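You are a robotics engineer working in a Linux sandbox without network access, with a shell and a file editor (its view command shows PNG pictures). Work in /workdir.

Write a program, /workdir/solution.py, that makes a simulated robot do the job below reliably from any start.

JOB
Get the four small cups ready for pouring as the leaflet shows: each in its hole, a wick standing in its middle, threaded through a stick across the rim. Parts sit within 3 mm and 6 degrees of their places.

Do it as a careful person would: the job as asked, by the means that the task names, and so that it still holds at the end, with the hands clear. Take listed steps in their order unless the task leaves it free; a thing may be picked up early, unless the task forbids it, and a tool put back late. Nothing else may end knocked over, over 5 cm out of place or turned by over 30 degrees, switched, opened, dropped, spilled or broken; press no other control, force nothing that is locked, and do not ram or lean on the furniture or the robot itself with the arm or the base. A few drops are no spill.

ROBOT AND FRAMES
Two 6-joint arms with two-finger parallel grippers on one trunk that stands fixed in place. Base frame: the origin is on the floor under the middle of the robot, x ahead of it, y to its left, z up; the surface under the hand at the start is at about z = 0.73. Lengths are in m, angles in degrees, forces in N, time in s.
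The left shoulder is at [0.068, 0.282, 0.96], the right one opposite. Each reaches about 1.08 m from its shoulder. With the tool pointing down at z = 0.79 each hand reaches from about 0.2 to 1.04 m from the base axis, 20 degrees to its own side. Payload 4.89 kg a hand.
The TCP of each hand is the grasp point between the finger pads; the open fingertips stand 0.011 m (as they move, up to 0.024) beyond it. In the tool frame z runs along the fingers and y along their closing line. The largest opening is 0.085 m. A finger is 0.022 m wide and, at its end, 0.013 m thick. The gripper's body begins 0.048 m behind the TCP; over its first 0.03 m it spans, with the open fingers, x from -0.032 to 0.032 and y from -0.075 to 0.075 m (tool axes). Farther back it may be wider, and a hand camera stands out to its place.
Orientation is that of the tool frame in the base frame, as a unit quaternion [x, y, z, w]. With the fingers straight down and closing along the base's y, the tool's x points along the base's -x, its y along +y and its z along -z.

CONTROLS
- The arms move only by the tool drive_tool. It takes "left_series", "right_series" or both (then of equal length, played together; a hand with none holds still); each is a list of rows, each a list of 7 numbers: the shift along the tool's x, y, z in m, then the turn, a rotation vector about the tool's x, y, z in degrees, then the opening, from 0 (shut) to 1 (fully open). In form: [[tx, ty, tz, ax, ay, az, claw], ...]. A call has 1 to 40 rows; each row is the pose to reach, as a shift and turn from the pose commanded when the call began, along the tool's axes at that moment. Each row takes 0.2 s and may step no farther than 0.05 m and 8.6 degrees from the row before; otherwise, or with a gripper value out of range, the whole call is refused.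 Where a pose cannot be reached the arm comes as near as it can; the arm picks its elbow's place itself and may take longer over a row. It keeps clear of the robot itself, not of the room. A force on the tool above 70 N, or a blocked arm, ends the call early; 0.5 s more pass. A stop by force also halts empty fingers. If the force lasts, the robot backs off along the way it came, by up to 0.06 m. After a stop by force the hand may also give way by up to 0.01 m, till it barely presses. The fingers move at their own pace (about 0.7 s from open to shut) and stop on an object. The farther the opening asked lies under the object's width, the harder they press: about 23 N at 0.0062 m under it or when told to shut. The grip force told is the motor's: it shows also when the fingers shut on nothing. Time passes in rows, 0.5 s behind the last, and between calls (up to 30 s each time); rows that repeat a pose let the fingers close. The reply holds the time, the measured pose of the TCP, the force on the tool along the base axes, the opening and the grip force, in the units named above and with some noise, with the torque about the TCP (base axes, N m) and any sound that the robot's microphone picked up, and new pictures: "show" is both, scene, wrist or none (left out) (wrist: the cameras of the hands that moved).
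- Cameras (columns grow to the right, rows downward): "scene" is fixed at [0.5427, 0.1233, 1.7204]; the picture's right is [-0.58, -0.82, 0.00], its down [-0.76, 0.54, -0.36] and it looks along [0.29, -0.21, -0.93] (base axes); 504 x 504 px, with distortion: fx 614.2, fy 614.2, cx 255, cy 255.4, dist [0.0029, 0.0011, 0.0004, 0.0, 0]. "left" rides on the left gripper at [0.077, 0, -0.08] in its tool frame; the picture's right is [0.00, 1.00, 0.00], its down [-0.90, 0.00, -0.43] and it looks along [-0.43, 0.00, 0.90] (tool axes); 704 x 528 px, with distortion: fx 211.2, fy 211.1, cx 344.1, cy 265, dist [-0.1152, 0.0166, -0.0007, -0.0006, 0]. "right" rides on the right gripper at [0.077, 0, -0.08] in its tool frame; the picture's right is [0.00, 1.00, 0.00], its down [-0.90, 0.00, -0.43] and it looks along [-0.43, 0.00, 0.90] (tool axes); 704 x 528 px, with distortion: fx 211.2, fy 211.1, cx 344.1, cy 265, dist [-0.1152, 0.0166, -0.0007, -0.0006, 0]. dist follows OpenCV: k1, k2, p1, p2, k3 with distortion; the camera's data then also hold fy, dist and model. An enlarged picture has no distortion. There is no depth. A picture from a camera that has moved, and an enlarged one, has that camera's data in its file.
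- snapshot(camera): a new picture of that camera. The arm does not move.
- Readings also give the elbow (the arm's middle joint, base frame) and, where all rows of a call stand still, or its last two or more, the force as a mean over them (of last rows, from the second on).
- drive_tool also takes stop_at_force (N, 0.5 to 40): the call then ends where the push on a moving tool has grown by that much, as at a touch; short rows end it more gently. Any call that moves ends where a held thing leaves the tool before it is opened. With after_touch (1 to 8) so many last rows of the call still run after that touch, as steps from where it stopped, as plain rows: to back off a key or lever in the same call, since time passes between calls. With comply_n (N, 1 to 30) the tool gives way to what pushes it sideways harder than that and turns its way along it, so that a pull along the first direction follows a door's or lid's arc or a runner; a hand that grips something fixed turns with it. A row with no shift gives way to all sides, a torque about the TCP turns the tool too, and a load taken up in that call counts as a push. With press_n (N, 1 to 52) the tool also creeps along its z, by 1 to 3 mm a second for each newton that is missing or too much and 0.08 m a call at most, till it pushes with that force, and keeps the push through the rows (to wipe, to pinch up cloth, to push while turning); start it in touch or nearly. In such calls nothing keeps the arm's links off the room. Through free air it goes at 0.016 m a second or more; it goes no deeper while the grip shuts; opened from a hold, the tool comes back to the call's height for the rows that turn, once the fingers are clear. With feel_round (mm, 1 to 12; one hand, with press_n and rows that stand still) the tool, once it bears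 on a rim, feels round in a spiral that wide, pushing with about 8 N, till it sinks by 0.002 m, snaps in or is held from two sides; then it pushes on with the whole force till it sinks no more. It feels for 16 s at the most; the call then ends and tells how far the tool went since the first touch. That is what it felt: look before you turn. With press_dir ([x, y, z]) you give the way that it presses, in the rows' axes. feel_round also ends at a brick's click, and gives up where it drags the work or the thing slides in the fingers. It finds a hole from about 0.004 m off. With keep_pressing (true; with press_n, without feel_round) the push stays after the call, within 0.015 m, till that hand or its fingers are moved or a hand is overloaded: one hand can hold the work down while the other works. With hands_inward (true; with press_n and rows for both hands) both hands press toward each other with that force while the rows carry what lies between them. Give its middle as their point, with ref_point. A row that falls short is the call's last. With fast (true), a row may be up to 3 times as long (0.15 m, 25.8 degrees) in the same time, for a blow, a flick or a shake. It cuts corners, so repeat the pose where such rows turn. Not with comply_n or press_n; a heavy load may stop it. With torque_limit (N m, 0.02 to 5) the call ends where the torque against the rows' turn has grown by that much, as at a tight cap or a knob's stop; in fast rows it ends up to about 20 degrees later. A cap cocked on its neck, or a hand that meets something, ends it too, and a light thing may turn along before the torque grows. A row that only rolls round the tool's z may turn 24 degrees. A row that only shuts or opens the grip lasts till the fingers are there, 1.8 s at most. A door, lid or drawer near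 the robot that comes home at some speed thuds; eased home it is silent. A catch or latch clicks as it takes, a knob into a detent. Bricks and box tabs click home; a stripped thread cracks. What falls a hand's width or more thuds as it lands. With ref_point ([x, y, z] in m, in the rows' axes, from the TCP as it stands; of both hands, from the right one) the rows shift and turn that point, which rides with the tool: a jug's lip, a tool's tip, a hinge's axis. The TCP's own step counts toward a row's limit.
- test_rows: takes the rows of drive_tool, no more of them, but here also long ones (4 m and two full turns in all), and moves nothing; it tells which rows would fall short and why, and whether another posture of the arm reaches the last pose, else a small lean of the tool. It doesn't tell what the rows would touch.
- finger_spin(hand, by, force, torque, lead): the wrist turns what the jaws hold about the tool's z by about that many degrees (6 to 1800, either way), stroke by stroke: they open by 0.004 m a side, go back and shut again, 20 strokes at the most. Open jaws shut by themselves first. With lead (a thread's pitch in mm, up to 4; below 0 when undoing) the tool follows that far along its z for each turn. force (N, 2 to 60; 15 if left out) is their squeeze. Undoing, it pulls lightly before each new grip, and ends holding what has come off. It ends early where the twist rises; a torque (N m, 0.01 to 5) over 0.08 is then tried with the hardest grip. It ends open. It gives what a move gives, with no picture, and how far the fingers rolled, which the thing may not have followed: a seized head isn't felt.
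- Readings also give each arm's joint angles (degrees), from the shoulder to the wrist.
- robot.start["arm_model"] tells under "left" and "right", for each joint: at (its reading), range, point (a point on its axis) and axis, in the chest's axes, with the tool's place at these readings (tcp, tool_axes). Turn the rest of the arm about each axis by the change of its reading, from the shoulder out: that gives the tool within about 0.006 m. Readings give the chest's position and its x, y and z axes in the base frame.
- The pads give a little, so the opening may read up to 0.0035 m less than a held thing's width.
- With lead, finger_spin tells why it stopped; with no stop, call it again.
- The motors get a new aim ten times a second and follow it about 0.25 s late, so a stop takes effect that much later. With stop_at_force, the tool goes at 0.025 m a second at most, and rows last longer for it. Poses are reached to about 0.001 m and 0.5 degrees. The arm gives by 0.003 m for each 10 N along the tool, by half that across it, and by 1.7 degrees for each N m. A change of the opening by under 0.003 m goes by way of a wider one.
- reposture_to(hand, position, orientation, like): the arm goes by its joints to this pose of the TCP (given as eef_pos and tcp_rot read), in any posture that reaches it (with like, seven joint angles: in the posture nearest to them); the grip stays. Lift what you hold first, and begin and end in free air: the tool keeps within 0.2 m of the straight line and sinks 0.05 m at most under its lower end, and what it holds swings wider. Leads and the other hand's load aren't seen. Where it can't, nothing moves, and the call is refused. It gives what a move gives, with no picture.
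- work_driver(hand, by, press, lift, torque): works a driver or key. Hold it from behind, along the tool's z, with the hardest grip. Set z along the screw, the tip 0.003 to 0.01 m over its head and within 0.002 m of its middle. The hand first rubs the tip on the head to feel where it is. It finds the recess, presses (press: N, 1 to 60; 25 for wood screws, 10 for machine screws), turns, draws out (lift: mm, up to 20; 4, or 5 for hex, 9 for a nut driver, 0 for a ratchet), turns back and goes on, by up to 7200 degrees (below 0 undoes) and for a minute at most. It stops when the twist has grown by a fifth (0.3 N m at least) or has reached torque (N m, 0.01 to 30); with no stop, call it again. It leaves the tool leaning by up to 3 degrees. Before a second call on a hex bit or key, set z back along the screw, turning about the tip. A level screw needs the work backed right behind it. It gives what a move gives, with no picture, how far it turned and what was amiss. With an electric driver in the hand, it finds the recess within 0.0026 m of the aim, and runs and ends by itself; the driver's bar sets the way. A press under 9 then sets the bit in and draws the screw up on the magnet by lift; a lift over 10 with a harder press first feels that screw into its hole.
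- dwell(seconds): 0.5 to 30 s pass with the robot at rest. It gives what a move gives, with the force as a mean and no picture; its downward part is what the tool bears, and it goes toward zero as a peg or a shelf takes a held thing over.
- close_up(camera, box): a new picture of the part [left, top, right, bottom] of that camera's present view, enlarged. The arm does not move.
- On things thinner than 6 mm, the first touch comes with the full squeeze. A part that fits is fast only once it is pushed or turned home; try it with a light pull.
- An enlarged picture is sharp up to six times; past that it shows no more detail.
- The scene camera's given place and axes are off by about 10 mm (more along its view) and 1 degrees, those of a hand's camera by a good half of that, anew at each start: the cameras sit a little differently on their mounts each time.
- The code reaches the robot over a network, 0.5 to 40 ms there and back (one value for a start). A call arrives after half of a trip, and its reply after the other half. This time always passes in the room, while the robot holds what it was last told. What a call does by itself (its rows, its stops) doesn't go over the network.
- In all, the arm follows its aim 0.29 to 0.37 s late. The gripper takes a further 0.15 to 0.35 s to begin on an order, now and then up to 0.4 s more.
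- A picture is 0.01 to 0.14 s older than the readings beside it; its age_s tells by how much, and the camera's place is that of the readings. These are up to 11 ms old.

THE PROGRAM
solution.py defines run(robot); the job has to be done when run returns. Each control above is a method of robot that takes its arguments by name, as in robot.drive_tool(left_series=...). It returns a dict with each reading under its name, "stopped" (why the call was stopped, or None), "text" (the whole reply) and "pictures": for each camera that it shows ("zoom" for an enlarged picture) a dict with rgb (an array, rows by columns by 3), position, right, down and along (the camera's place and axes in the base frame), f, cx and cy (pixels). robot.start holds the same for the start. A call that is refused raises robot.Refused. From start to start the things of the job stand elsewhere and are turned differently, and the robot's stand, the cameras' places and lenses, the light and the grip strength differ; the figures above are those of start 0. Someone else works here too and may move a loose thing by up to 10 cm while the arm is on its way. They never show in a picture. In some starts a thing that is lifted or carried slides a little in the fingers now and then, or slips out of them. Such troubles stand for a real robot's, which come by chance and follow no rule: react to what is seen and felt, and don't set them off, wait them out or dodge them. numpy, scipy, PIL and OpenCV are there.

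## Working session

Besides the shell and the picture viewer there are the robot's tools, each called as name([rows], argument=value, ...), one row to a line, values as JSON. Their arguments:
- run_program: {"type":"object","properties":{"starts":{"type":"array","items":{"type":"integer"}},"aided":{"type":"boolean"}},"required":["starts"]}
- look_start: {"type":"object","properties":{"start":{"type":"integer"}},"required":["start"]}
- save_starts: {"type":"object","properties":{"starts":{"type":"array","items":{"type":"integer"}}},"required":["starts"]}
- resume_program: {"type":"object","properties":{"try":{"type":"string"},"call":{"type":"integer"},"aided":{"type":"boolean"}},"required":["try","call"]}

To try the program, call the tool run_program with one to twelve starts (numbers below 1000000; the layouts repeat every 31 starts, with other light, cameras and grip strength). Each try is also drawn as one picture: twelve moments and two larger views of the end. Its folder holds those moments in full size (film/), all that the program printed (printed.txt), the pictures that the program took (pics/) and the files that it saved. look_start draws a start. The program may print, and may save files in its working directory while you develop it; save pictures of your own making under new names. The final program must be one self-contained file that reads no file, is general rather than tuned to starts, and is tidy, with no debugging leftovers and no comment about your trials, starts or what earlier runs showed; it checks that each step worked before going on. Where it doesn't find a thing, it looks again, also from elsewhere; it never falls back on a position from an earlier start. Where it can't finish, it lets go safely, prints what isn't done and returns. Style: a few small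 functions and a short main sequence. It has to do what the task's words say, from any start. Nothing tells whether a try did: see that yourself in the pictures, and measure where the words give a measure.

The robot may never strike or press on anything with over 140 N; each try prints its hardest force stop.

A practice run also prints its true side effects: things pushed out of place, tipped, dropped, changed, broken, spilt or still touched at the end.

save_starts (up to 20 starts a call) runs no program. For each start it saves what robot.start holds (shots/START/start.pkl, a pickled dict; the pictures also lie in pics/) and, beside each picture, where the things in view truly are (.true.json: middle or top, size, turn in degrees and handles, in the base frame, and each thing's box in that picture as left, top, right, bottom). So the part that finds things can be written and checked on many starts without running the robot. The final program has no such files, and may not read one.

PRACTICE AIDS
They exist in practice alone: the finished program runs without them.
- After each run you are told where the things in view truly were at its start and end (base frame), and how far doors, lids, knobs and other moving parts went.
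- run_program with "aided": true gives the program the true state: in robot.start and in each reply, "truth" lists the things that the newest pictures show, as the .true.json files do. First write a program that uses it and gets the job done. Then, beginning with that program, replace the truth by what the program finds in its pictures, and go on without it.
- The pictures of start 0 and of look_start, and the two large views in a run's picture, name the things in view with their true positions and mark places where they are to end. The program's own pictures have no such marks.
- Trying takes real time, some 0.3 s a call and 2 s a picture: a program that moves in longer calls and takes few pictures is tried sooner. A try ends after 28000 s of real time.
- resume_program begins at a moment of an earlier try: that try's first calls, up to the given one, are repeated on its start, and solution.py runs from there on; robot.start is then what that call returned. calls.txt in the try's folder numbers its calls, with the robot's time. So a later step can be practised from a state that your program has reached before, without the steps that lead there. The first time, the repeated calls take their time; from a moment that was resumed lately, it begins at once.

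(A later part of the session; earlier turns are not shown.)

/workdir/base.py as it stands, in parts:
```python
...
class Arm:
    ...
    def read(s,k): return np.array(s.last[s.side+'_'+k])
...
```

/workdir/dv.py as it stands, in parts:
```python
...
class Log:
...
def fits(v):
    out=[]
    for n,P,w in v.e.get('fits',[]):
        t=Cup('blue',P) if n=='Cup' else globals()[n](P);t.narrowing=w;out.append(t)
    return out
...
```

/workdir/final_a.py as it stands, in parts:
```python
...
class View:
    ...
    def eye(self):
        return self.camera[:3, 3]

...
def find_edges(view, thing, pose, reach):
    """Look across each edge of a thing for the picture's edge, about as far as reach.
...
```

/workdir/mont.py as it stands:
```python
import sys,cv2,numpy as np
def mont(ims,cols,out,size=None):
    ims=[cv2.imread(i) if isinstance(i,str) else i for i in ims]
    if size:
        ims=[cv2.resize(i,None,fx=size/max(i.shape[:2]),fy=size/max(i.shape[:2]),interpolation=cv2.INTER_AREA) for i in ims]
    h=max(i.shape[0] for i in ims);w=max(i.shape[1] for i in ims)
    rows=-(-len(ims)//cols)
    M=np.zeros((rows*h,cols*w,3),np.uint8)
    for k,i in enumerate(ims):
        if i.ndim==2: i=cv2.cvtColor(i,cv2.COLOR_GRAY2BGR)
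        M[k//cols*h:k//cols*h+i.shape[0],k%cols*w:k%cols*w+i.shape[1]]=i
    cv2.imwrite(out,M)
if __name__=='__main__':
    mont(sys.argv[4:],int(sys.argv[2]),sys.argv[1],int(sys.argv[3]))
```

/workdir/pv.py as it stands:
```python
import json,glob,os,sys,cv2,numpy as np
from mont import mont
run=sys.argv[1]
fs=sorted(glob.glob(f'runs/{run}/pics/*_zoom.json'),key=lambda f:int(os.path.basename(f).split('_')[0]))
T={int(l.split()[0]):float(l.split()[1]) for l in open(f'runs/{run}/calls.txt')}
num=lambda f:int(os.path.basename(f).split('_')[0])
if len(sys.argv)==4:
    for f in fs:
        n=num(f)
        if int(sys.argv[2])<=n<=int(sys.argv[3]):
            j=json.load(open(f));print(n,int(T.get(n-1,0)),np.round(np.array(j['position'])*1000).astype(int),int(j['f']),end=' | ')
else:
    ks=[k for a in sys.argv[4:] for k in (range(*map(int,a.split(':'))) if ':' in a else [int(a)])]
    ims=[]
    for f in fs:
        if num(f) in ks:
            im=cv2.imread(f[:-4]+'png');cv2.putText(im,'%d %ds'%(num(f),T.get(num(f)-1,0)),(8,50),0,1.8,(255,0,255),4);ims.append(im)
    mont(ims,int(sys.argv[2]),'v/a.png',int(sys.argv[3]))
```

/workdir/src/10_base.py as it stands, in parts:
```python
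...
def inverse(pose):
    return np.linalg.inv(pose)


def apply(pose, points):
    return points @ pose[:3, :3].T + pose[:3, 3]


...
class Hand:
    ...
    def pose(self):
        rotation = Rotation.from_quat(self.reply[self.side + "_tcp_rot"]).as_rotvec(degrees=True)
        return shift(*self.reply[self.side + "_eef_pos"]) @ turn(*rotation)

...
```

View /workdir/v/a.png

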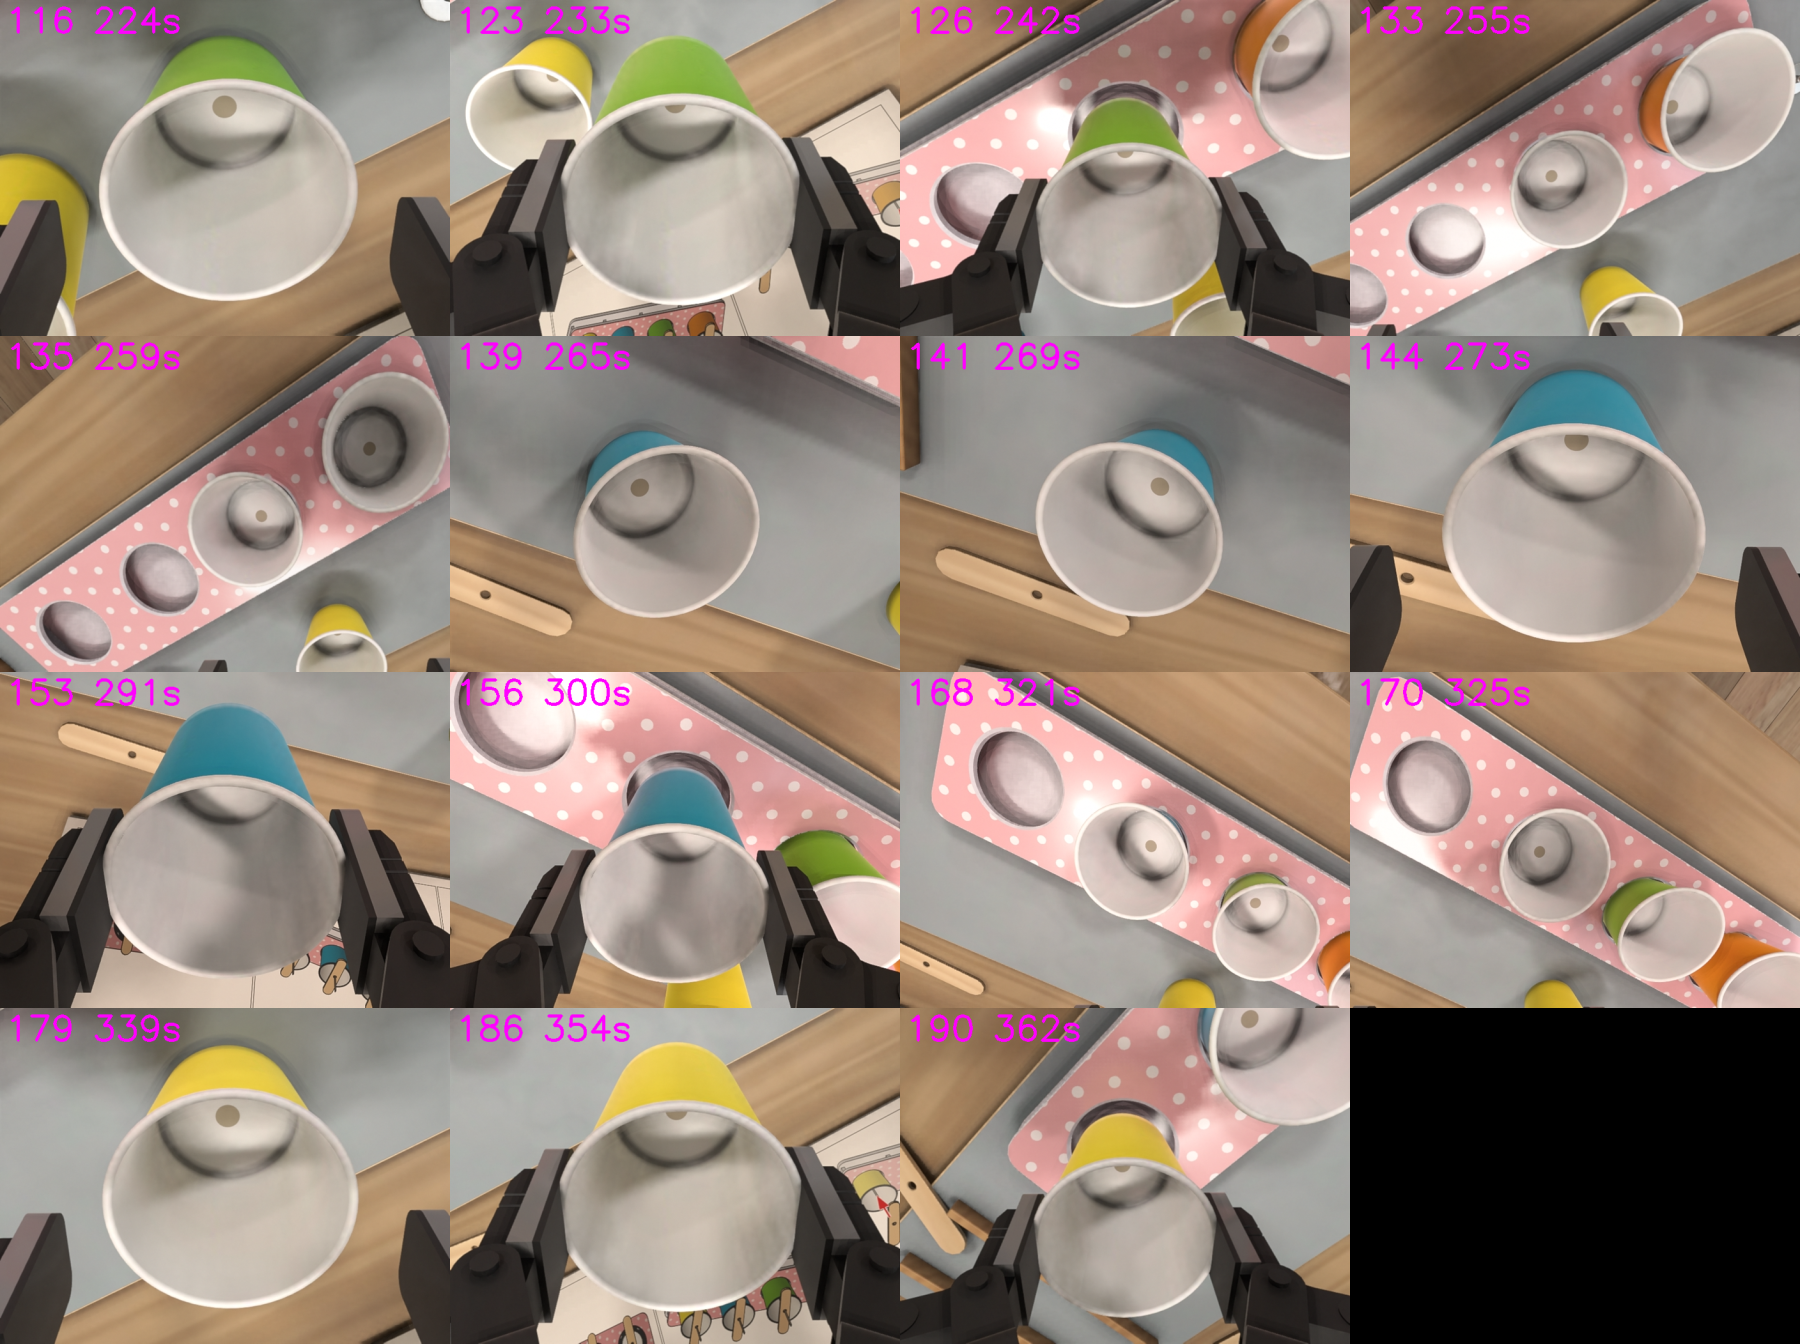

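```bash
cd /workdir; ls runs | tr '\n' ' '; echo; grep -h -A4 "plan.* cup" runs/02[6-8]_*/printed.txt | grep "picked" | awk '{print $2,$3}' | sort | uniq -c | tr '\n' ';'; echo; sed -n 25,50p runs/028_start52/printed.txt | cut -c1-220; cat x_cup.py | head -40
```

```text
004_start18 005_start22 006_start22 007_start0 007_start10 007_start17 007_start6 008_start17 008_start6 009_start22 009_start6 010_start22 010_start6 011_start0 011_start17 011_start19 011_start22 012_start22 012_start6 013_start2 013_start3 013_start4 013_start5 014_start22 014_start53 015_start12 015_start7 016_start14 016_start8 017_start14 017_start8 018_start0 018_start17 018_start29 018_start4 019_start17 019_start48 020_start17 020_start48 021_start32 021_start38 021_start39 021_start42 021_start49 021_start51 021_start57 021_start61 022_start26 022_start3 023_start26 023_start3 024_start11 025_start73 025_start80 025_start82 025_start92 026_start104 026_start38 026_start40 026_start50 027_start104 027_start44 027_start46 027_start47 027_start56 027_start57 028_start39 028_start52 028_start54 028_start55 028_start58 028_start59 028_start62 028_start63 029_start1012 029_start1013 029_start1014 029_start1015 029_start1016 029_start1017 029_start1018 029_start1019 029_start1020 029_start1021 029_start1022 029_start1023 
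      1 w53.3 f1.7;      1 w53.3 f2.0;      1 w53.4 f2.2;      1 w53.5 f2.2;      1 w53.6 f1.4;      1 w53.6 f1.5;      1 w53.6 f1.8;      1 w53.8 f0.1;      1 w53.8 f1.5;      1 w53.9 f1.1;      1 w53.9 f1.8;      1 w53.9 f2.2;      1 w54.0 f1.7;      1 w54.0 f2.3;      1 w54.1 f1.1;      1 w54.1 f1.6;      2 w54.2 f0.9;      1 w54.2 f1.6;      1 w54.3 f1.0;      1 w54.3 f1.2;      1 w54.3 f1.3;      1 w54.3 f2.0;      1 w54.4 f0.9;      1 w54.4 f1.0;      1 w54.4 f1.2;      1 w54.4 f1.6;      1 w54.4 f1.9;      1 w54.5 f0.6;      1 w54.5 f1.1;      1 w54.5 f1.3;      1 w54.5 f1.7;      2 w54.5 f1.9;      1 w54.6 f0.5;      2 w54.6 f0.7;      1 w54.6 f1.0;      1 w54.6 f1.4;      1 w54.6 f1.5;      1 w54.7 f0.5;      1 w54.7 f0.9;      1 w54.7 f1.1;      1 w54.7 f1.2;      2 w54.7 f1.5;      2 w54.7 f1.6;      2 w54.7 f1.9;      1 w54.8 f0.2;      1 w54.8 f0.8;      1 w54.8 f1.2;      3 w54.8 f1.3;      1 w54.8 f1.5;      1 w54.8 f1.6;      1 w54.9 f0.7;      1 w54.9 f1.1;      3 w54.9 f1.2;      1 w54.9 f1.3;      1 w54.9 f1.4;      2 w55.0 f1.0;      1 w55.0 f1.1;      1 w55.0 f1.2;      1 w55.0 f1.5;      1 w55.1 f1.1;      1 w55.1 f1.2;      1 w55.3 f0.5;
  plan 0s c1.8 right orange cup -> 0 grip [ 0.  0. 62.] open 73 yaw/lean 30 0 -> 45 0 call 68
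    see  orange cup [31] True 0.70 (884.3 -66.1 739.2 y-0.0 t0.0) err [-0.7  0.9  0.2] true y-21.0 t0
    picked w54.5 f1.3 vs plan [0.8 0.2 0.6]
    see held orange cup [32] True 0.61 (881.8 -66.5 856.8 y29.9 t0.1) err [-1.3  0.5 -0.2] true y-21.0 t0 in-hand change [ 0.8  1.1 -0. ] [ 0.2 -0.   0.2] w54.5
    see held orange cup [33] True 0.71 (734.5 119.7 779.2 y45.7 t0.4) err [-1.4  0.5  0.2] true y-6.0 t1 in-hand change [ 0.1 -0.1 -0.1] [-0.   0.1 -0.1] w54.5
    see  holder [33] True 0.54 (737.2 -4.7 767.2 y0.4 t0.0) err [0.2 0.3 0.2] true y-90.0 t0
      stop: stopped in row 8 (right hand): the held thing left the tool; the commanded pose is now the [737.7 120.1 808.1] [0.5, 0.4, 0.8]
    release at [-0.5 -0.  -1.7] touch call 83
    see  holder [34, 35] True 0.47 (737.6 -4.7 767.2 y0.6 t0.0) err [0.6 0.3 0.2] true y-90.0 t0
    see  orange cup [34, 35] True 0.66 (736.7 119.6 747.3 y45.6 t0.0) err [-0.3  0.6  0.3] true y-6.0 t0
  => orange cup 0 True [ 0.3 -0.2] new
    see  green cup [36, 37] True 0.71 (845.1 119.5 739.2 y0.0 t0.4) err [-0.1 -0.4  0.2] true y40.0 t0
  plan 0s c1.0 left green cup -> 1 grip [ 0.  0. 62.] open 73 yaw/lean -30 0 -> -29 0 call 94
    see  green cup [38] True 0.70 (845.2 119.6 739.2 y-0.0 t0.0) err [ 0.2 -0.4  0.2] true y40.0 t0
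      stop: stopped in row 10 (left hand): the held thing left the tool; the commanded pose is now the [846.6 120.5 800.3] [-0.4, -0.5, 1.1]
    picked w54.7 f1.6 vs plan [ 0.8  0.  -0.8]
    see held green cup [39] True 0.63 (846.8 120.4 859.3 y-30.3 t0.7) err [-0.1  0.8  0.3] true y41.0 t1 in-hand change [ 0.2 -0.3 -0.9] [ 0.7 -0.3  0.4] w54.7
    see held green cup [40] True 0.72 (738.3 35.9 775.9 y-29.5 t0.2) err [ 0.4 -0.2 -0.1] true y42.0 t0 in-hand change [-0.3 -0.   1. ] [-0.   0.2  0.2] w54.7
    see  holder [40] True 0.76 (737.2 -4.9 767.2 y0.3 t0.0) err [0.2 0.1 0.2] true y-90.0 t0
    release at [-0.   0.8 -2. ] touch call 116
    see  holder [41, 42] True 0.75 (737.2 -5.2 767.2 y0.3 t0.0) err [ 0.2 -0.2  0.2] true y-90.0 t0
    see  green cup [41, 42] True 0.67 (736.4 37.0 747.3 y-29.1 t0.0) err [-0.6  0.   0.3] true y44.0 t0
  => green cup 1 True [-0.5  0.8] new
    see  blue cup [43, 44] True 0.68 (855.0 -163.6 739.0 y0.0 t0.4) err [-0.1  0.5 -0. ] true y148.0 t0
  plan 0s c0.5 right blue cup -> 2 grip [ 0.  0. 62.] open 73 yaw/lean 15 0 -> 30 0 call 127
    see  blue cup [45] True 0.71 (854.6 -163.0 739.2 y-0.0 t0.0) err [-0.4  1.   0.2] true y148.0 t0
ALLG=list(Cup.grips)
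def zs(g): return round(g.tool[2,3]*1000)
def work(bench):
    survey(bench)
    while len(bench.lacking(Cup))>1:
        try: advance(bench,Cup)
        except Setback as e: print('Looking again:',e);let_go(bench);survey(bench)
    for n,z in enumerate((20,31,31,20,31,None)):
        for attempt in range(3):
            try:
                cup=[t for t in bench.loose if isinstance(t,Cup) and t.colour=='yellow'][0]
                examine(bench,bench.hands[1],cup)
                goal=bench.place_for(Cup,3)
                if z is None:
                    Cup.grips=ALLG;plan=direct_plan(bench,cup,goal,3) or relay_plan(bench,cup,goal)
                else:
                    Cup.grips=[g for g in ALLG if zs(g)==z]
                    rests=[r for r in resting_places(bench,cup) if r[2,2]<0.5 and abs(r[0,2])<0.6]
                    np.random.RandomState(n+int(DEV['t0'])%100).shuffle(rests)
                    plan=next(filter(None,(direct_plan(bench,cup,r,None,14) for r in rests)),None)
                if plan is None: print('no plan',z);break
                _plan(plan,bench,Cup);carry(bench,plan);break
            except Setback as e:
                print('Looking again:',e);Cup.grips=ALLG;let_go(bench);survey(bench)
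```

```bash
cd /workdir; cat > t35.py <<'E'
# lasting dents of the cups in dev runs
from dv import *
import re,os
from multiprocessing import Pool
def shape(c,V):
    rows=[];offs=[];w=[]
    for v in V:
        pts,n,off,st,px=find_edges(v,c,c.pose,0.0007)
        loc=apply(inverse(c.pose),pts);k=loc[:,2]>0.058
        a=np.arctan2(loc[k,1],loc[k,0]);out=np.c_[np.cos(a),np.sin(a),0*a]@c.pose[:3,:3].T
        d=np.sum(out*n[k],1)
        rows.append(np.c_[d,d*np.cos(2*a),d*np.sin(2*a),n[k,0],n[k,1],np.ones(k.sum())]);offs.append(off[k]);w.append(st[k])
    A,o,w=map(np.concatenate,(rows,offs,w));x=np.zeros(6)
    for _ in range(6):
        ww=w/(1+((o-A@x)/0.0003)**2);x=np.linalg.solve(A.T*ww@A+1e-6*np.eye(6),A.T*ww@o)
    return x[0]*1e3,np.hypot(x[1],x[2])*1e3
def one(run):
    L=Log(run);lines=open(f'runs/{run}/printed.txt').read().splitlines();out=[];pk=''
    for i,l in enumerate(lines):
        if 'picked' in l: pk=' '.join(l.split()[1:3]);stop='stop' in lines[i-1]
        if '=>' in l and 'cup' in l and 'new' in l:
            j=max(k for k in range(i) if 'see' in lines[k] and 'cup' in lines[k]);ks=eval(re.search(r'\[[\d, ]+\]',lines[j]).group(0))
            V=[L[k] for k in ks];c=[t for t in fits(V[0]) if isinstance(t,Cup)][-1]
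            out.append((run,l.split()[1],pk,stop,lines[j].split('] ')[1].split()[1],'dr %.2f oval %.2f'%shape(c,V)))
    return out
if __name__=='__main__':
    runs=[r for r in sorted(os.listdir('runs')) if r[:3] in('021','025','026','027','028')]
    with Pool(6) as p: R=[x for o in p.map(one,runs) for x in o]
    R.sort(key=lambda r:-float(r[-1].split()[-1]))
    print(len(R))
    for r in R[:25]: print(r)
E
nproc; python3 t35.py
```

```text
2multiprocessing.pool.RemoteTraceback: 
"""
Traceback (most recent call last):
  File "/workdir/t35.py", line 23, in one
    V=[L[k] for k in ks];c=[t for t in fits(V[0]) if isinstance(t,Cup)][-1]
       ~^^^
  File "/workdir/dv.py", line 15, in __getitem__
    e=s.L[k];h=s.hands[e['side']];h.width=e['width'];p=dict(e['pic']);p['rgb']=cv2.imdecode(p['jpg'],1)
      ~~~^^^
IndexError: list index out of range
"""

The above exception was the direct cause of the following exception:

Traceback (most recent call last):
  File "/workdir/t35.py", line 28, in <module>
    with Pool(6) as p: R=[x for o in p.map(one,runs) for x in o]
                                     ~~~~~^^^^^^^^^^
IndexError: list index out of range
```

```bash
cd /workdir; sed -i "s/if r\[:3\] in('021','025','026','027','028')/if r[:3] in('021','025','026','027','028') and glob.glob(f'runs\/{r}\/log100.pkl')/; s/Pool(6)/Pool(2)/; s/            V=\[L\[k\] for k in ks\];/            if max(ks)>=len(L): continue\n            V=[L[k] for k in ks];/" t35.py; python3 t35.py; df -h /workdir | tail -1
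```

```text
84
('027_start46', 'blue', 'w54.6 f0.7', True, '0.61/0.65', 'dr -0.27 oval 0.34')
('027_start46', 'green', 'w55.0 f1.2', True, '0.63', 'dr -0.11 oval 0.26')
('027_start104', 'yellow', 'w54.2 f0.9', True, '0.65', 'dr -0.17 oval 0.24')
('028_start59', 'yellow', 'w54.3 f1.0', True, '0.59/0.61', 'dr -0.17 oval 0.23')
('025_start82', 'green', 'w54.5 f1.3', False, '0.49/0.52', 'dr 0.01 oval 0.22')
('028_start62', 'green', 'w54.9 f1.1', True, '0.65', 'dr -0.10 oval 0.22')
('027_start44', 'green', 'w54.9 f1.2', True, '0.65', 'dr -0.17 oval 0.18')
('028_start59', 'blue', 'w54.4 f1.2', True, '0.59/0.61', 'dr 0.10 oval 0.18')
('027_start47', 'blue', 'w54.4 f0.9', True, '0.64', 'dr -0.08 oval 0.16')
('027_start57', 'blue', 'w54.7 f1.9', True, '0.61/0.63', 'dr 0.03 oval 0.12')
('028_start59', 'orange', 'w54.2 f0.9', False, '0.67', 'dr 0.05 oval 0.12')
('025_start82', 'orange', 'w54.8 f1.2', False, '0.67', 'dr 0.01 oval 0.11')
('026_start38', 'orange', 'w54.6 f0.5', False, '0.67', 'dr 0.05 oval 0.11')
('028_start39', 'green', 'w54.8 f1.5', True, '0.67', 'dr -0.07 oval 0.11')
('028_start55', 'orange', 'w55.3 f0.5', True, '0.68', 'dr -0.02 oval 0.11')
('027_start46', 'orange', 'w54.5 f0.6', False, '0.75', 'dr 0.03 oval 0.10')
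('027_start56', 'orange', 'w53.6 f1.4', False, '0.73', 'dr 0.01 oval 0.10')
('027_start56', 'green', 'w54.4 f1.6', True, '0.68', 'dr 0.07 oval 0.10')
('028_start52', 'blue', 'w54.3 f1.2', True, '0.64', 'dr 0.05 oval 0.10')
('028_start63', 'yellow', 'w54.7 f1.5', True, '0.69', 'dr -0.09 oval 0.10')
('025_start80', 'blue', 'w53.5 f1.9', True, '0.66', 'dr -0.01 oval 0.09')
('025_start82', 'blue', 'w55.0 f1.3', True, '0.61/0.62', 'dr -0.05 oval 0.09')
('025_start92', 'orange', 'w54.0 f1.4', False, '0.65', 'dr -0.11 oval 0.09')
('025_start92', 'blue', 'w54.7 f1.2', False, '0.60/0.65', 'dr -0.00 oval 0.09')
('025_start92', 'yellow', 'w54.2 f1.4', False, '0.73', 'dr -0.05 oval 0.09')
/dev/vda        252G  5.6G   76G   7% /
```

```bash
cd /workdir; python3 pv.py 029_start1014 1000 1800 | sed 's/  */ /g' | cut -c1-9000
```

```text
1004 1851 [ 671 -8 1028] 1083 | 1007 1855 [666 -7 990] 716 | 1013 1863 [683 -57 983] 534 | 1015 1866 [728 8 984] 523 | 1018 1870 [668 -7 948] 1239 | 1024 1879 [ 669 -7 1028] 1095 | 1027 1886 [669 -6 988] 710 | 1036 1905 [682 -57 983] 539 | 1038 1910 [729 8 984] 526 | 1040 1914 [756 65 952] 984 | 1042 1922 [787 137 952] 989 | 1045 1926 [792 41 891] 735 | 1050 1937 [791 41 982] 624 | 1052 1939 [696 -6 975] 1192 | 1054 1943 [696 -86 974] 1190 | 1058 1947 [679 -53 979] 655 | 1068 1963 [683 -57 985] 537 | 1070 1968 [728 9 983] 523 | 1072 1970 [684 98 984] 574 | 1074 1972 [719 171 984] 548 | 1076 1974 [723 91 985] 543 | 1078 1976 [684 21 985] 556 | 1080 1979 [727 8 986] 534 | 1082 1983 [682 -55 984] 543 | 1084 1986 [721 -65 981] 538 | 1086 1988 [ 673 -128 979] 526 | 1089 1993 [672 -8 948] 1239 | 1095 2030 [ 672 -7 1028] 1084 | 1098 2036 [584 105 992] 1238 | 1100 2038 [ 589 102 1009] 1239 | 1102 2041 [ 597 100 1027] 1241 | 1113 2065 [682 -46 960] 767 | 1117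 2074 [684 98 984] 583 | 1119 2079 [718 173 984] 555 | 1121 2088 [724 90 984] 536 | 1123 2091 [684 21 985] 553 | 1125 2097 [728 10 985] 533 | 1127 2099 [682 -58 985] 541 | 1129 2103 [722 -65 981] 537 | 1131 2105 [ 671 -128 980] 537 | 1133 2107 [ 623 64 1031] 385 | 1135 2108 [ 623 215 1033] 391 | 1137 2112 [ 624 366 1032] 387 | 1139 2114 [597 365 975] 289 | 1141 2119 [595 213 976] 293 | 1143 2121 [596 66 975] 290 | 1146 2124 [ 624 -74 1032] 371 | 1148 2126 [ 622 -224 1034] 375 | 1150 2128 [ 622 -376 1034] 377 | 1152 2130 [ 596 -375 975] 268 | 1154 2139 [ 595 -223 977] 271 | 1156 2141 [595 -74 974] 268 | 1160 2145 [603 145 953] 1035 | 1162 2147 [557 72 950] 1036 | 1165 2149 [570 110 926] 1239 | 1172 2189 [ 571 112 1028] 1094 | 1175 2191 [ 676 -9 1008] 834 | 1177 2193 [ 682 -12 1032] 1006 | 1179 2195 [ 687 -17 1055] 1224 | 1181 2197 [ 696 -20 1057] 1238 | 1189 2207 [686 98 985] 575 | 1191 2209 [718 172 983] 552 | 1193 2211 [724 89 985] 539 | 1195 2213 [684 21 984] 553 | 1197 2216 [727 8 984] 528 | 1199 2218 [682 -58 984] 538 | 1201 2226 [721 -66 982] 541 | 1203 2228 [ 673 -128 980] 530 | 1205 2231 [ 775 97 1034] 390 | 1207 2233 [ 772 247 1034] 395 | 1209 2235 [ 774 395 1034] 391 | 1211 2237 [746 395 975] 287 | 1213 2271 [745 243 974] 288 | 1215 2275 [748 95 974] 284 | 1218 2279 [ 772 -104 1032] 377 | 1220 2283 [ 772 -255 1034] 381 | 1223 2284 [ 772 -405 1034] 381 | 1225 2287 [ 746 -405 975] 268 | 1227 2289 [ 746 -255 974] 268 | 1229 2291 [ 746 -105 974] 267 | 1231 2293 [ 735 -128 952] 913 | 1233 2294 [ 762 -204 950] 890 | 1237 2301 [718 57 980] 497 | 1239 2303 [670 118 980] 504 | 1241 2305 [680 48 983] 505 | 1243 2307 [726 -19 984] 496 | 1245 2309 [684 -30 983] 514 | 1247 2311 [ 724 -100 984] 497 | 1249 2320 [ 685 -109 984] 546 | 1251 2322 [ 715 -182 984] 526 | 1253 2324 [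 681 5 1035] 381 | 1255 2326 [ 682 -144 1032] 375 | 1257 2328 [ 684 -294 1032] 373 | 1259 2330 [ 656 -295 975] 270 | 1261 2364 [ 657 -144 973] 266 | 1263 2368 [659 4 974] 265 | 1266 2372 [ 683 -8 1038] 396 | 1268 2376 [ 684 134 1033] 387 | 1270 2378 [ 685 284 1033] 390 | 1272 2382 [657 283 973] 286 | 1274 2384 [657 134 974] 287 | 1276 2386 [655 -16 974] 288 | 1280 2390 [ 760 -204 951] 902 | 1282 2392 [ 735 -130 951] 908 | 1286 2398 [721 56 981] 499 | 1288 2400 [672 118 980] 507 | 1290 2402 [682 47 984] 502 | 1292 2405 [725 -19 983] 491 | 1294 2407 [682 -31 983] 519 | 1296 2410 [ 721 -100 985] 505 | 1298 2414 [ 685 -108 986] 548 | 1300 2416 [ 716 -181 983] 522 | 1302 2418 [ 731 -53 1033] 378 | 1304 2420 [ 733 -204 1033] 379 | 1306 2422 [ 732 -354 1033] 380 | 1308 2425 [ 706 -355 974] 267 | 1310 2463 [ 706 -202 975] 268 | 1312 2465 [706 -56 975] 268 | 1315 2472 [ 738 47 1033] 386 | 1317 2474 [ 732 196 1034] 393 | 1319 2476 [ 731 344 1034] 397 | 1321 2478 [706 344 975] 288 | 1323 2480 [706 192 977] 290 | 1325 2482 [707 48 975] 289 | 1328 2491 [ 762 -206 950] 891 | 1330 2493 [ 734 -129 950] 914 | 1334 2497 [720 56 979] 497 | 1336 2499 [670 118 979] 507 | 1338 2501 [681 47 984] 506 | 1340 2541 [727 -20 984] 494 | 1342 2544 [683 -31 984] 525 | 1344 2548 [ 722 -100 982] 498 | 1346 2552 [ 684 -106 984] 541 | 1349 2556 [ 716 -182 984] 523 | 1351 2561 [ 624 -76 1034] 379 | 1353 2563 [ 623 -226 1033] 377 | 1355 2565 [ 621 -376 1033] 379 | 1357 2567 [ 596 -375 975] 270 | 1359 2571 [ 598 -224 975] 267 | 1361 2572 [597 -75 973] 266 | 1364 2574 [ 624 68 1032] 389 | 1366 2576 [ 624 220 1034] 392 | 1368 2580 [ 625 362 1035] 394 | 1370 2582 [598 362 975] 287 | 1372 2584 [596 213 974] 288 | 1374 2586 [597 65 976] 290 | 1377 2590 [ 898 -149 926] 881 | 1379 2595 [870 -75 925] 891 | 1381 2599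 [ 773 -106 1033] 377 | 1383 2601 [ 775 -256 1034] 377 | 1385 2603 [ 774 -405 1033] 375 | 1387 2605 [ 747 -404 974] 266 | 1389 2607 [ 747 -255 974] 267 | 1391 2610 [ 745 -104 974] 270 | 1394 2648 [ 774 96 1033] 390 | 1396 2650 [ 774 245 1035] 392 | 1398 2653 [ 773 394 1033] 389 | 1400 2655 [747 395 975] 288 | 1402 2657 [747 245 975] 290 | 1404 2660 [746 96 975] 287 | 1409 2668 [ 889 -103 883] 789 | 1419 2682 [720 56 978] 491 | 1421 2684 [671 117 978] 498 | 1423 2686 [681 46 982] 500 | 1425 2688 [725 -19 985] 497 | 1427 2693 [682 -30 984] 518 | 1429 2697 [ 721 -101 985] 507 | 1431 2699 [ 683 -110 984] 550 | 1433 2701 [ 715 -182 984] 526 | 1435 2703 [ 682 5 1032] 377 | 1437 2705 [ 682 -147 1034] 379 | 1439 2708 [ 682 -293 1034] 379 | 1441 2746 [ 657 -295 975] 268 | 1443 2748 [ 655 -144 975] 270 | 1445 2750 [654 6 975] 270 | 1448 2753 [ 685 -13 1032] 386 | 1450 2755 [ 684 138 1034] 392 | 1452 2758 [ 682 284 1034] 393 | 1454 2760 [657 284 975] 288 | 1456 2762 [658 134 975] 289 | 1458 2764 [656 -16 978] 290 | 1461 2768 [ 762 -204 954] 907 | 1463 2771 [ 732 -130 951] 927 | 1467 2775 [722 54 981] 502 | 1469 2777 [671 118 981] 510 | 1471 2779 [682 47 983] 496 | 1473 2781 [725 -18 982] 488 | 1475 2785 [681 -29 982] 512 | 1477 2789 [ 720 -100 984] 504 | 1480 2793 [ 684 -108 984] 546 | 1482 2795 [ 716 -181 984] 522 | 1484 2797 [ 732 -55 1034] 379 | 1486 2799 [ 735 -204 1033] 375 | 1488 2833 [ 734 -354 1033] 377 | 1490 2838 [ 706 -355 973] 268 | 1492 2840 [ 708 -209 976] 269 | 1494 2848 [704 -52 975] 270 | 1497 2853 [ 736 44 1034] 390 | 1499 2855 [ 737 196 1032] 387 | 1501 2857 [ 734 346 1033] 391 | 1503 2859 [706 346 974] 285 | 1505 2863 [708 195 975] 286 | 1507 2867 [707 45 975] 287 | 1510 2872 [ 762 -202 951] 898 | 1512 2874 [ 734 -126 950] 904 | 1516 2878 [721 58 979] 492 | 1518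 2909 [670 121 979] 502 | 1520 2917 [680 47 984] 508 | 1522 2920 [727 -18 982] 487 | 1524 2923 [681 -30 982] 515 | 1526 2926 [ 721 -103 982] 500 | 1528 2929 [ 683 -108 982] 543 | 1530 2934 [ 716 -182 984] 526 | 1532 2936 [ 623 -74 1034] 379 | 1534 2938 [ 623 -223 1034] 377 | 1536 2940 [ 622 -376 1036] 381 | 1538 2942 [ 596 -374 975] 268 | 1540 2944 [ 597 -225 976] 268 | 1542 2946 [598 -75 974] 264 | 1545 2948 [ 621 64 1034] 395 | 1547 2950 [ 621 215 1035] 397 | 1549 2953 [ 622 367 1034] 391 | 1551 2955 [597 365 975] 287 | 1553 2957 [596 214 976] 289 | 1555 2959 [598 65 974] 285 | 1559 2969 [ 894 -152 924] 892 | 1561 2972 [871 -73 926] 889 | 1563 2974 [ 772 -105 1032] 375 | 1565 2976 [ 773 -255 1030] 373 | 1567 2978 [ 773 -404 1032] 377 | 1569 2980 [ 747 -405 975] 266 | 1571 3014 [ 746 -254 975] 267 | 1573 3018 [ 746 -105 976] 270 | 1576 3028 [ 772 96 1033] 393 | 1578 3034 [ 774 247 1032] 390 | 1580 3038 [ 773 395 1036] 397 | 1582 3042 [749 395 975] 286 | 1584 3044 [747 244 977] 291 | 1586 3054 [748 95 975] 284 | 1590 3061 [891 -72 890] 801 | 1600 3078 [720 58 980] 494 | 1602 3082 [671 119 980] 503 | 1604 3086 [683 47 984] 502 | 1606 3088 [725 -20 983] 497 | 1608 3094 [682 -31 982] 519 | 1610 3099 [ 722 -101 980] 492 | 1612 3105 [ 686 -108 980] 529 | 1614 3108 [ 716 -181 982] 515 | 1616 3110 [ 682 6 1033] 377 | 1618 3113 [ 686 -144 1032] 372 | 1620 3118 [ 681 -295 1036] 383 | 1622 3121 [ 657 -296 976] 269 | 1624 3122 [ 657 -145 973] 267 | 1626 3134 [655 7 974] 270 | 1629 3137 [ 683 -15 1034] 395 | 1631 3139 [ 684 135 1033] 393 | 1633 3142 [ 684 282 1033] 390 | 1635 3143 [657 285 976] 288 | 1637 3145 [658 133 977] 289 | 1639 3147 [656 -15 975] 289 | 1643 3155 [ 760 -204 951] 892 | 1645 3158 [ 734 -128 953] 913 | 1648 3162 [ 802 -182 902] 722 | 1654 3168 [ 800 -184 994] 605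 | 1657 3177 [ 773 -284 871] 681 | 1665 3185 [ 789 -228 951] 944 | 1667 3187 [ 765 -151 952] 952 | 1670 3219 [ 754 -193 921] 1101 | 1676 3225 [ 752 -193 1015] 886 | 1679 3229 [ 667 -86 1003] 719 | 1681 3233 [ 680 -80 1032] 926 | 1693 3248 [684 -30 983] 515 | 1695 3280 [723 -98 983] 497 | 1699 3296 [722 54 982] 504 | 1701 3298 [671 118 980] 504 | 1703 3302 [680 46 984] 506 | 1705 3307 [726 -21 983] 497 | 1707 3310 [683 -32 982] 519 | 1709 3315 [ 722 -101 981] 492 | 1711 3323 [ 682 -107 982] 543 | 1713 3327 [ 716 -180 984] 522 | 1715 3334 [ 732 -54 1035] 381 | 1717 3339 [ 732 -206 1034] 380 | 1719 0 [ 731 -353 1032] 377 | 1721 0 [ 706 -354 975] 270 | 1723 0 [ 707 -205 975] 268 | 1725 0 [706 -56 975] 268 | 1729 0 [ 734 45 1032] 388 | 1731 0 [ 735 194 1033] 387 | 1733 0 [ 734 347 1032] 388 | 1735 0 [706 346 975] 290 | 1737 0 
```

```bash
cd /workdir; python3 pv.py 029_start1014 5 360 1089:1114 1160:1182 1197:1200 1231:1234 1377:1380 1409 1590 1648:1682
```

```text
(no output)
```

View /workdir/v/a.png

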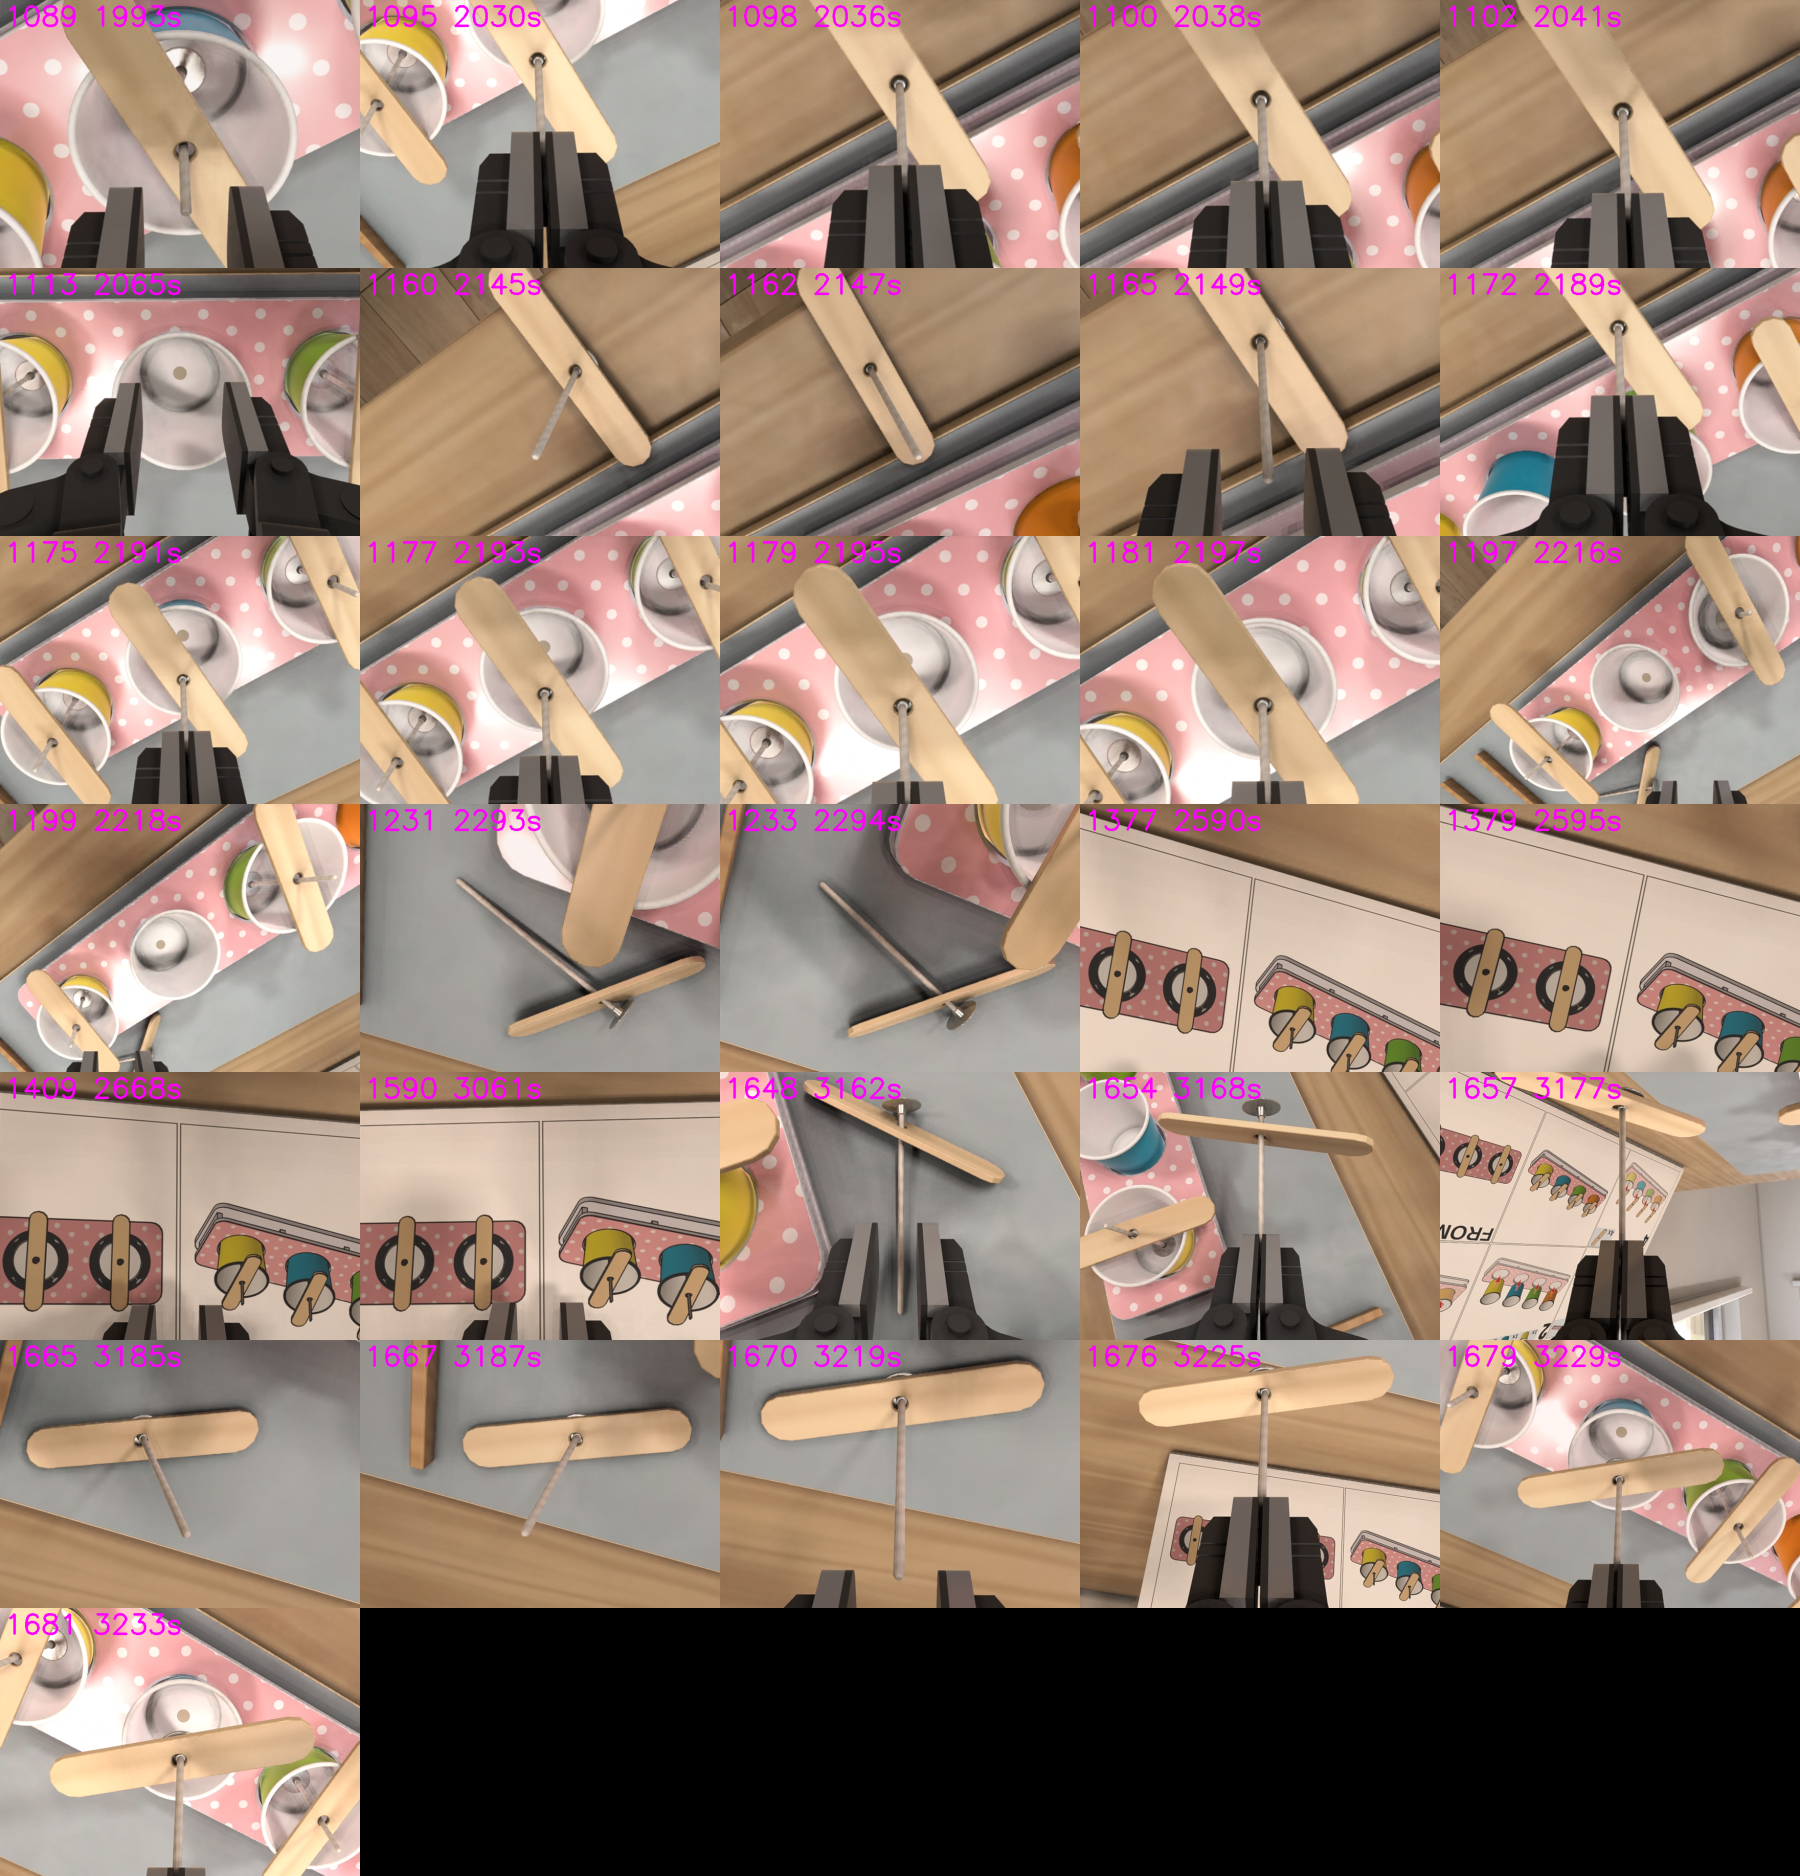

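```bash
cd /workdir; cat runs/029_start1016/printed.txt; python3 pv.py 029_start1016 1 20; python3 pv.py 029_start1016 3 600 1:15
```

```text
Looking again: the holder is not seen.
Looking again: the holder is not seen.
Looking again: the left hand was stopped: stopped in row 10 (left hand): the held thing left the tool; the commanded pose is now the measured one.
Looking again: the left hand was stopped: stopped in row 10 (left hand): the held thing left the tool; the commanded pose is now the measured one.
4 5 [ 686    0 1119] 307 | 6 9 [ 626  121 1119] 308 | 9 18 [ 677 -119 1106] 289 | 11 21 [692  60 972] 289 | 14 24 [586 -11 931] 383 | 16 27 [727 -17 987] 338 | 19 35 [ 665  -12 1090] 686 | 
```

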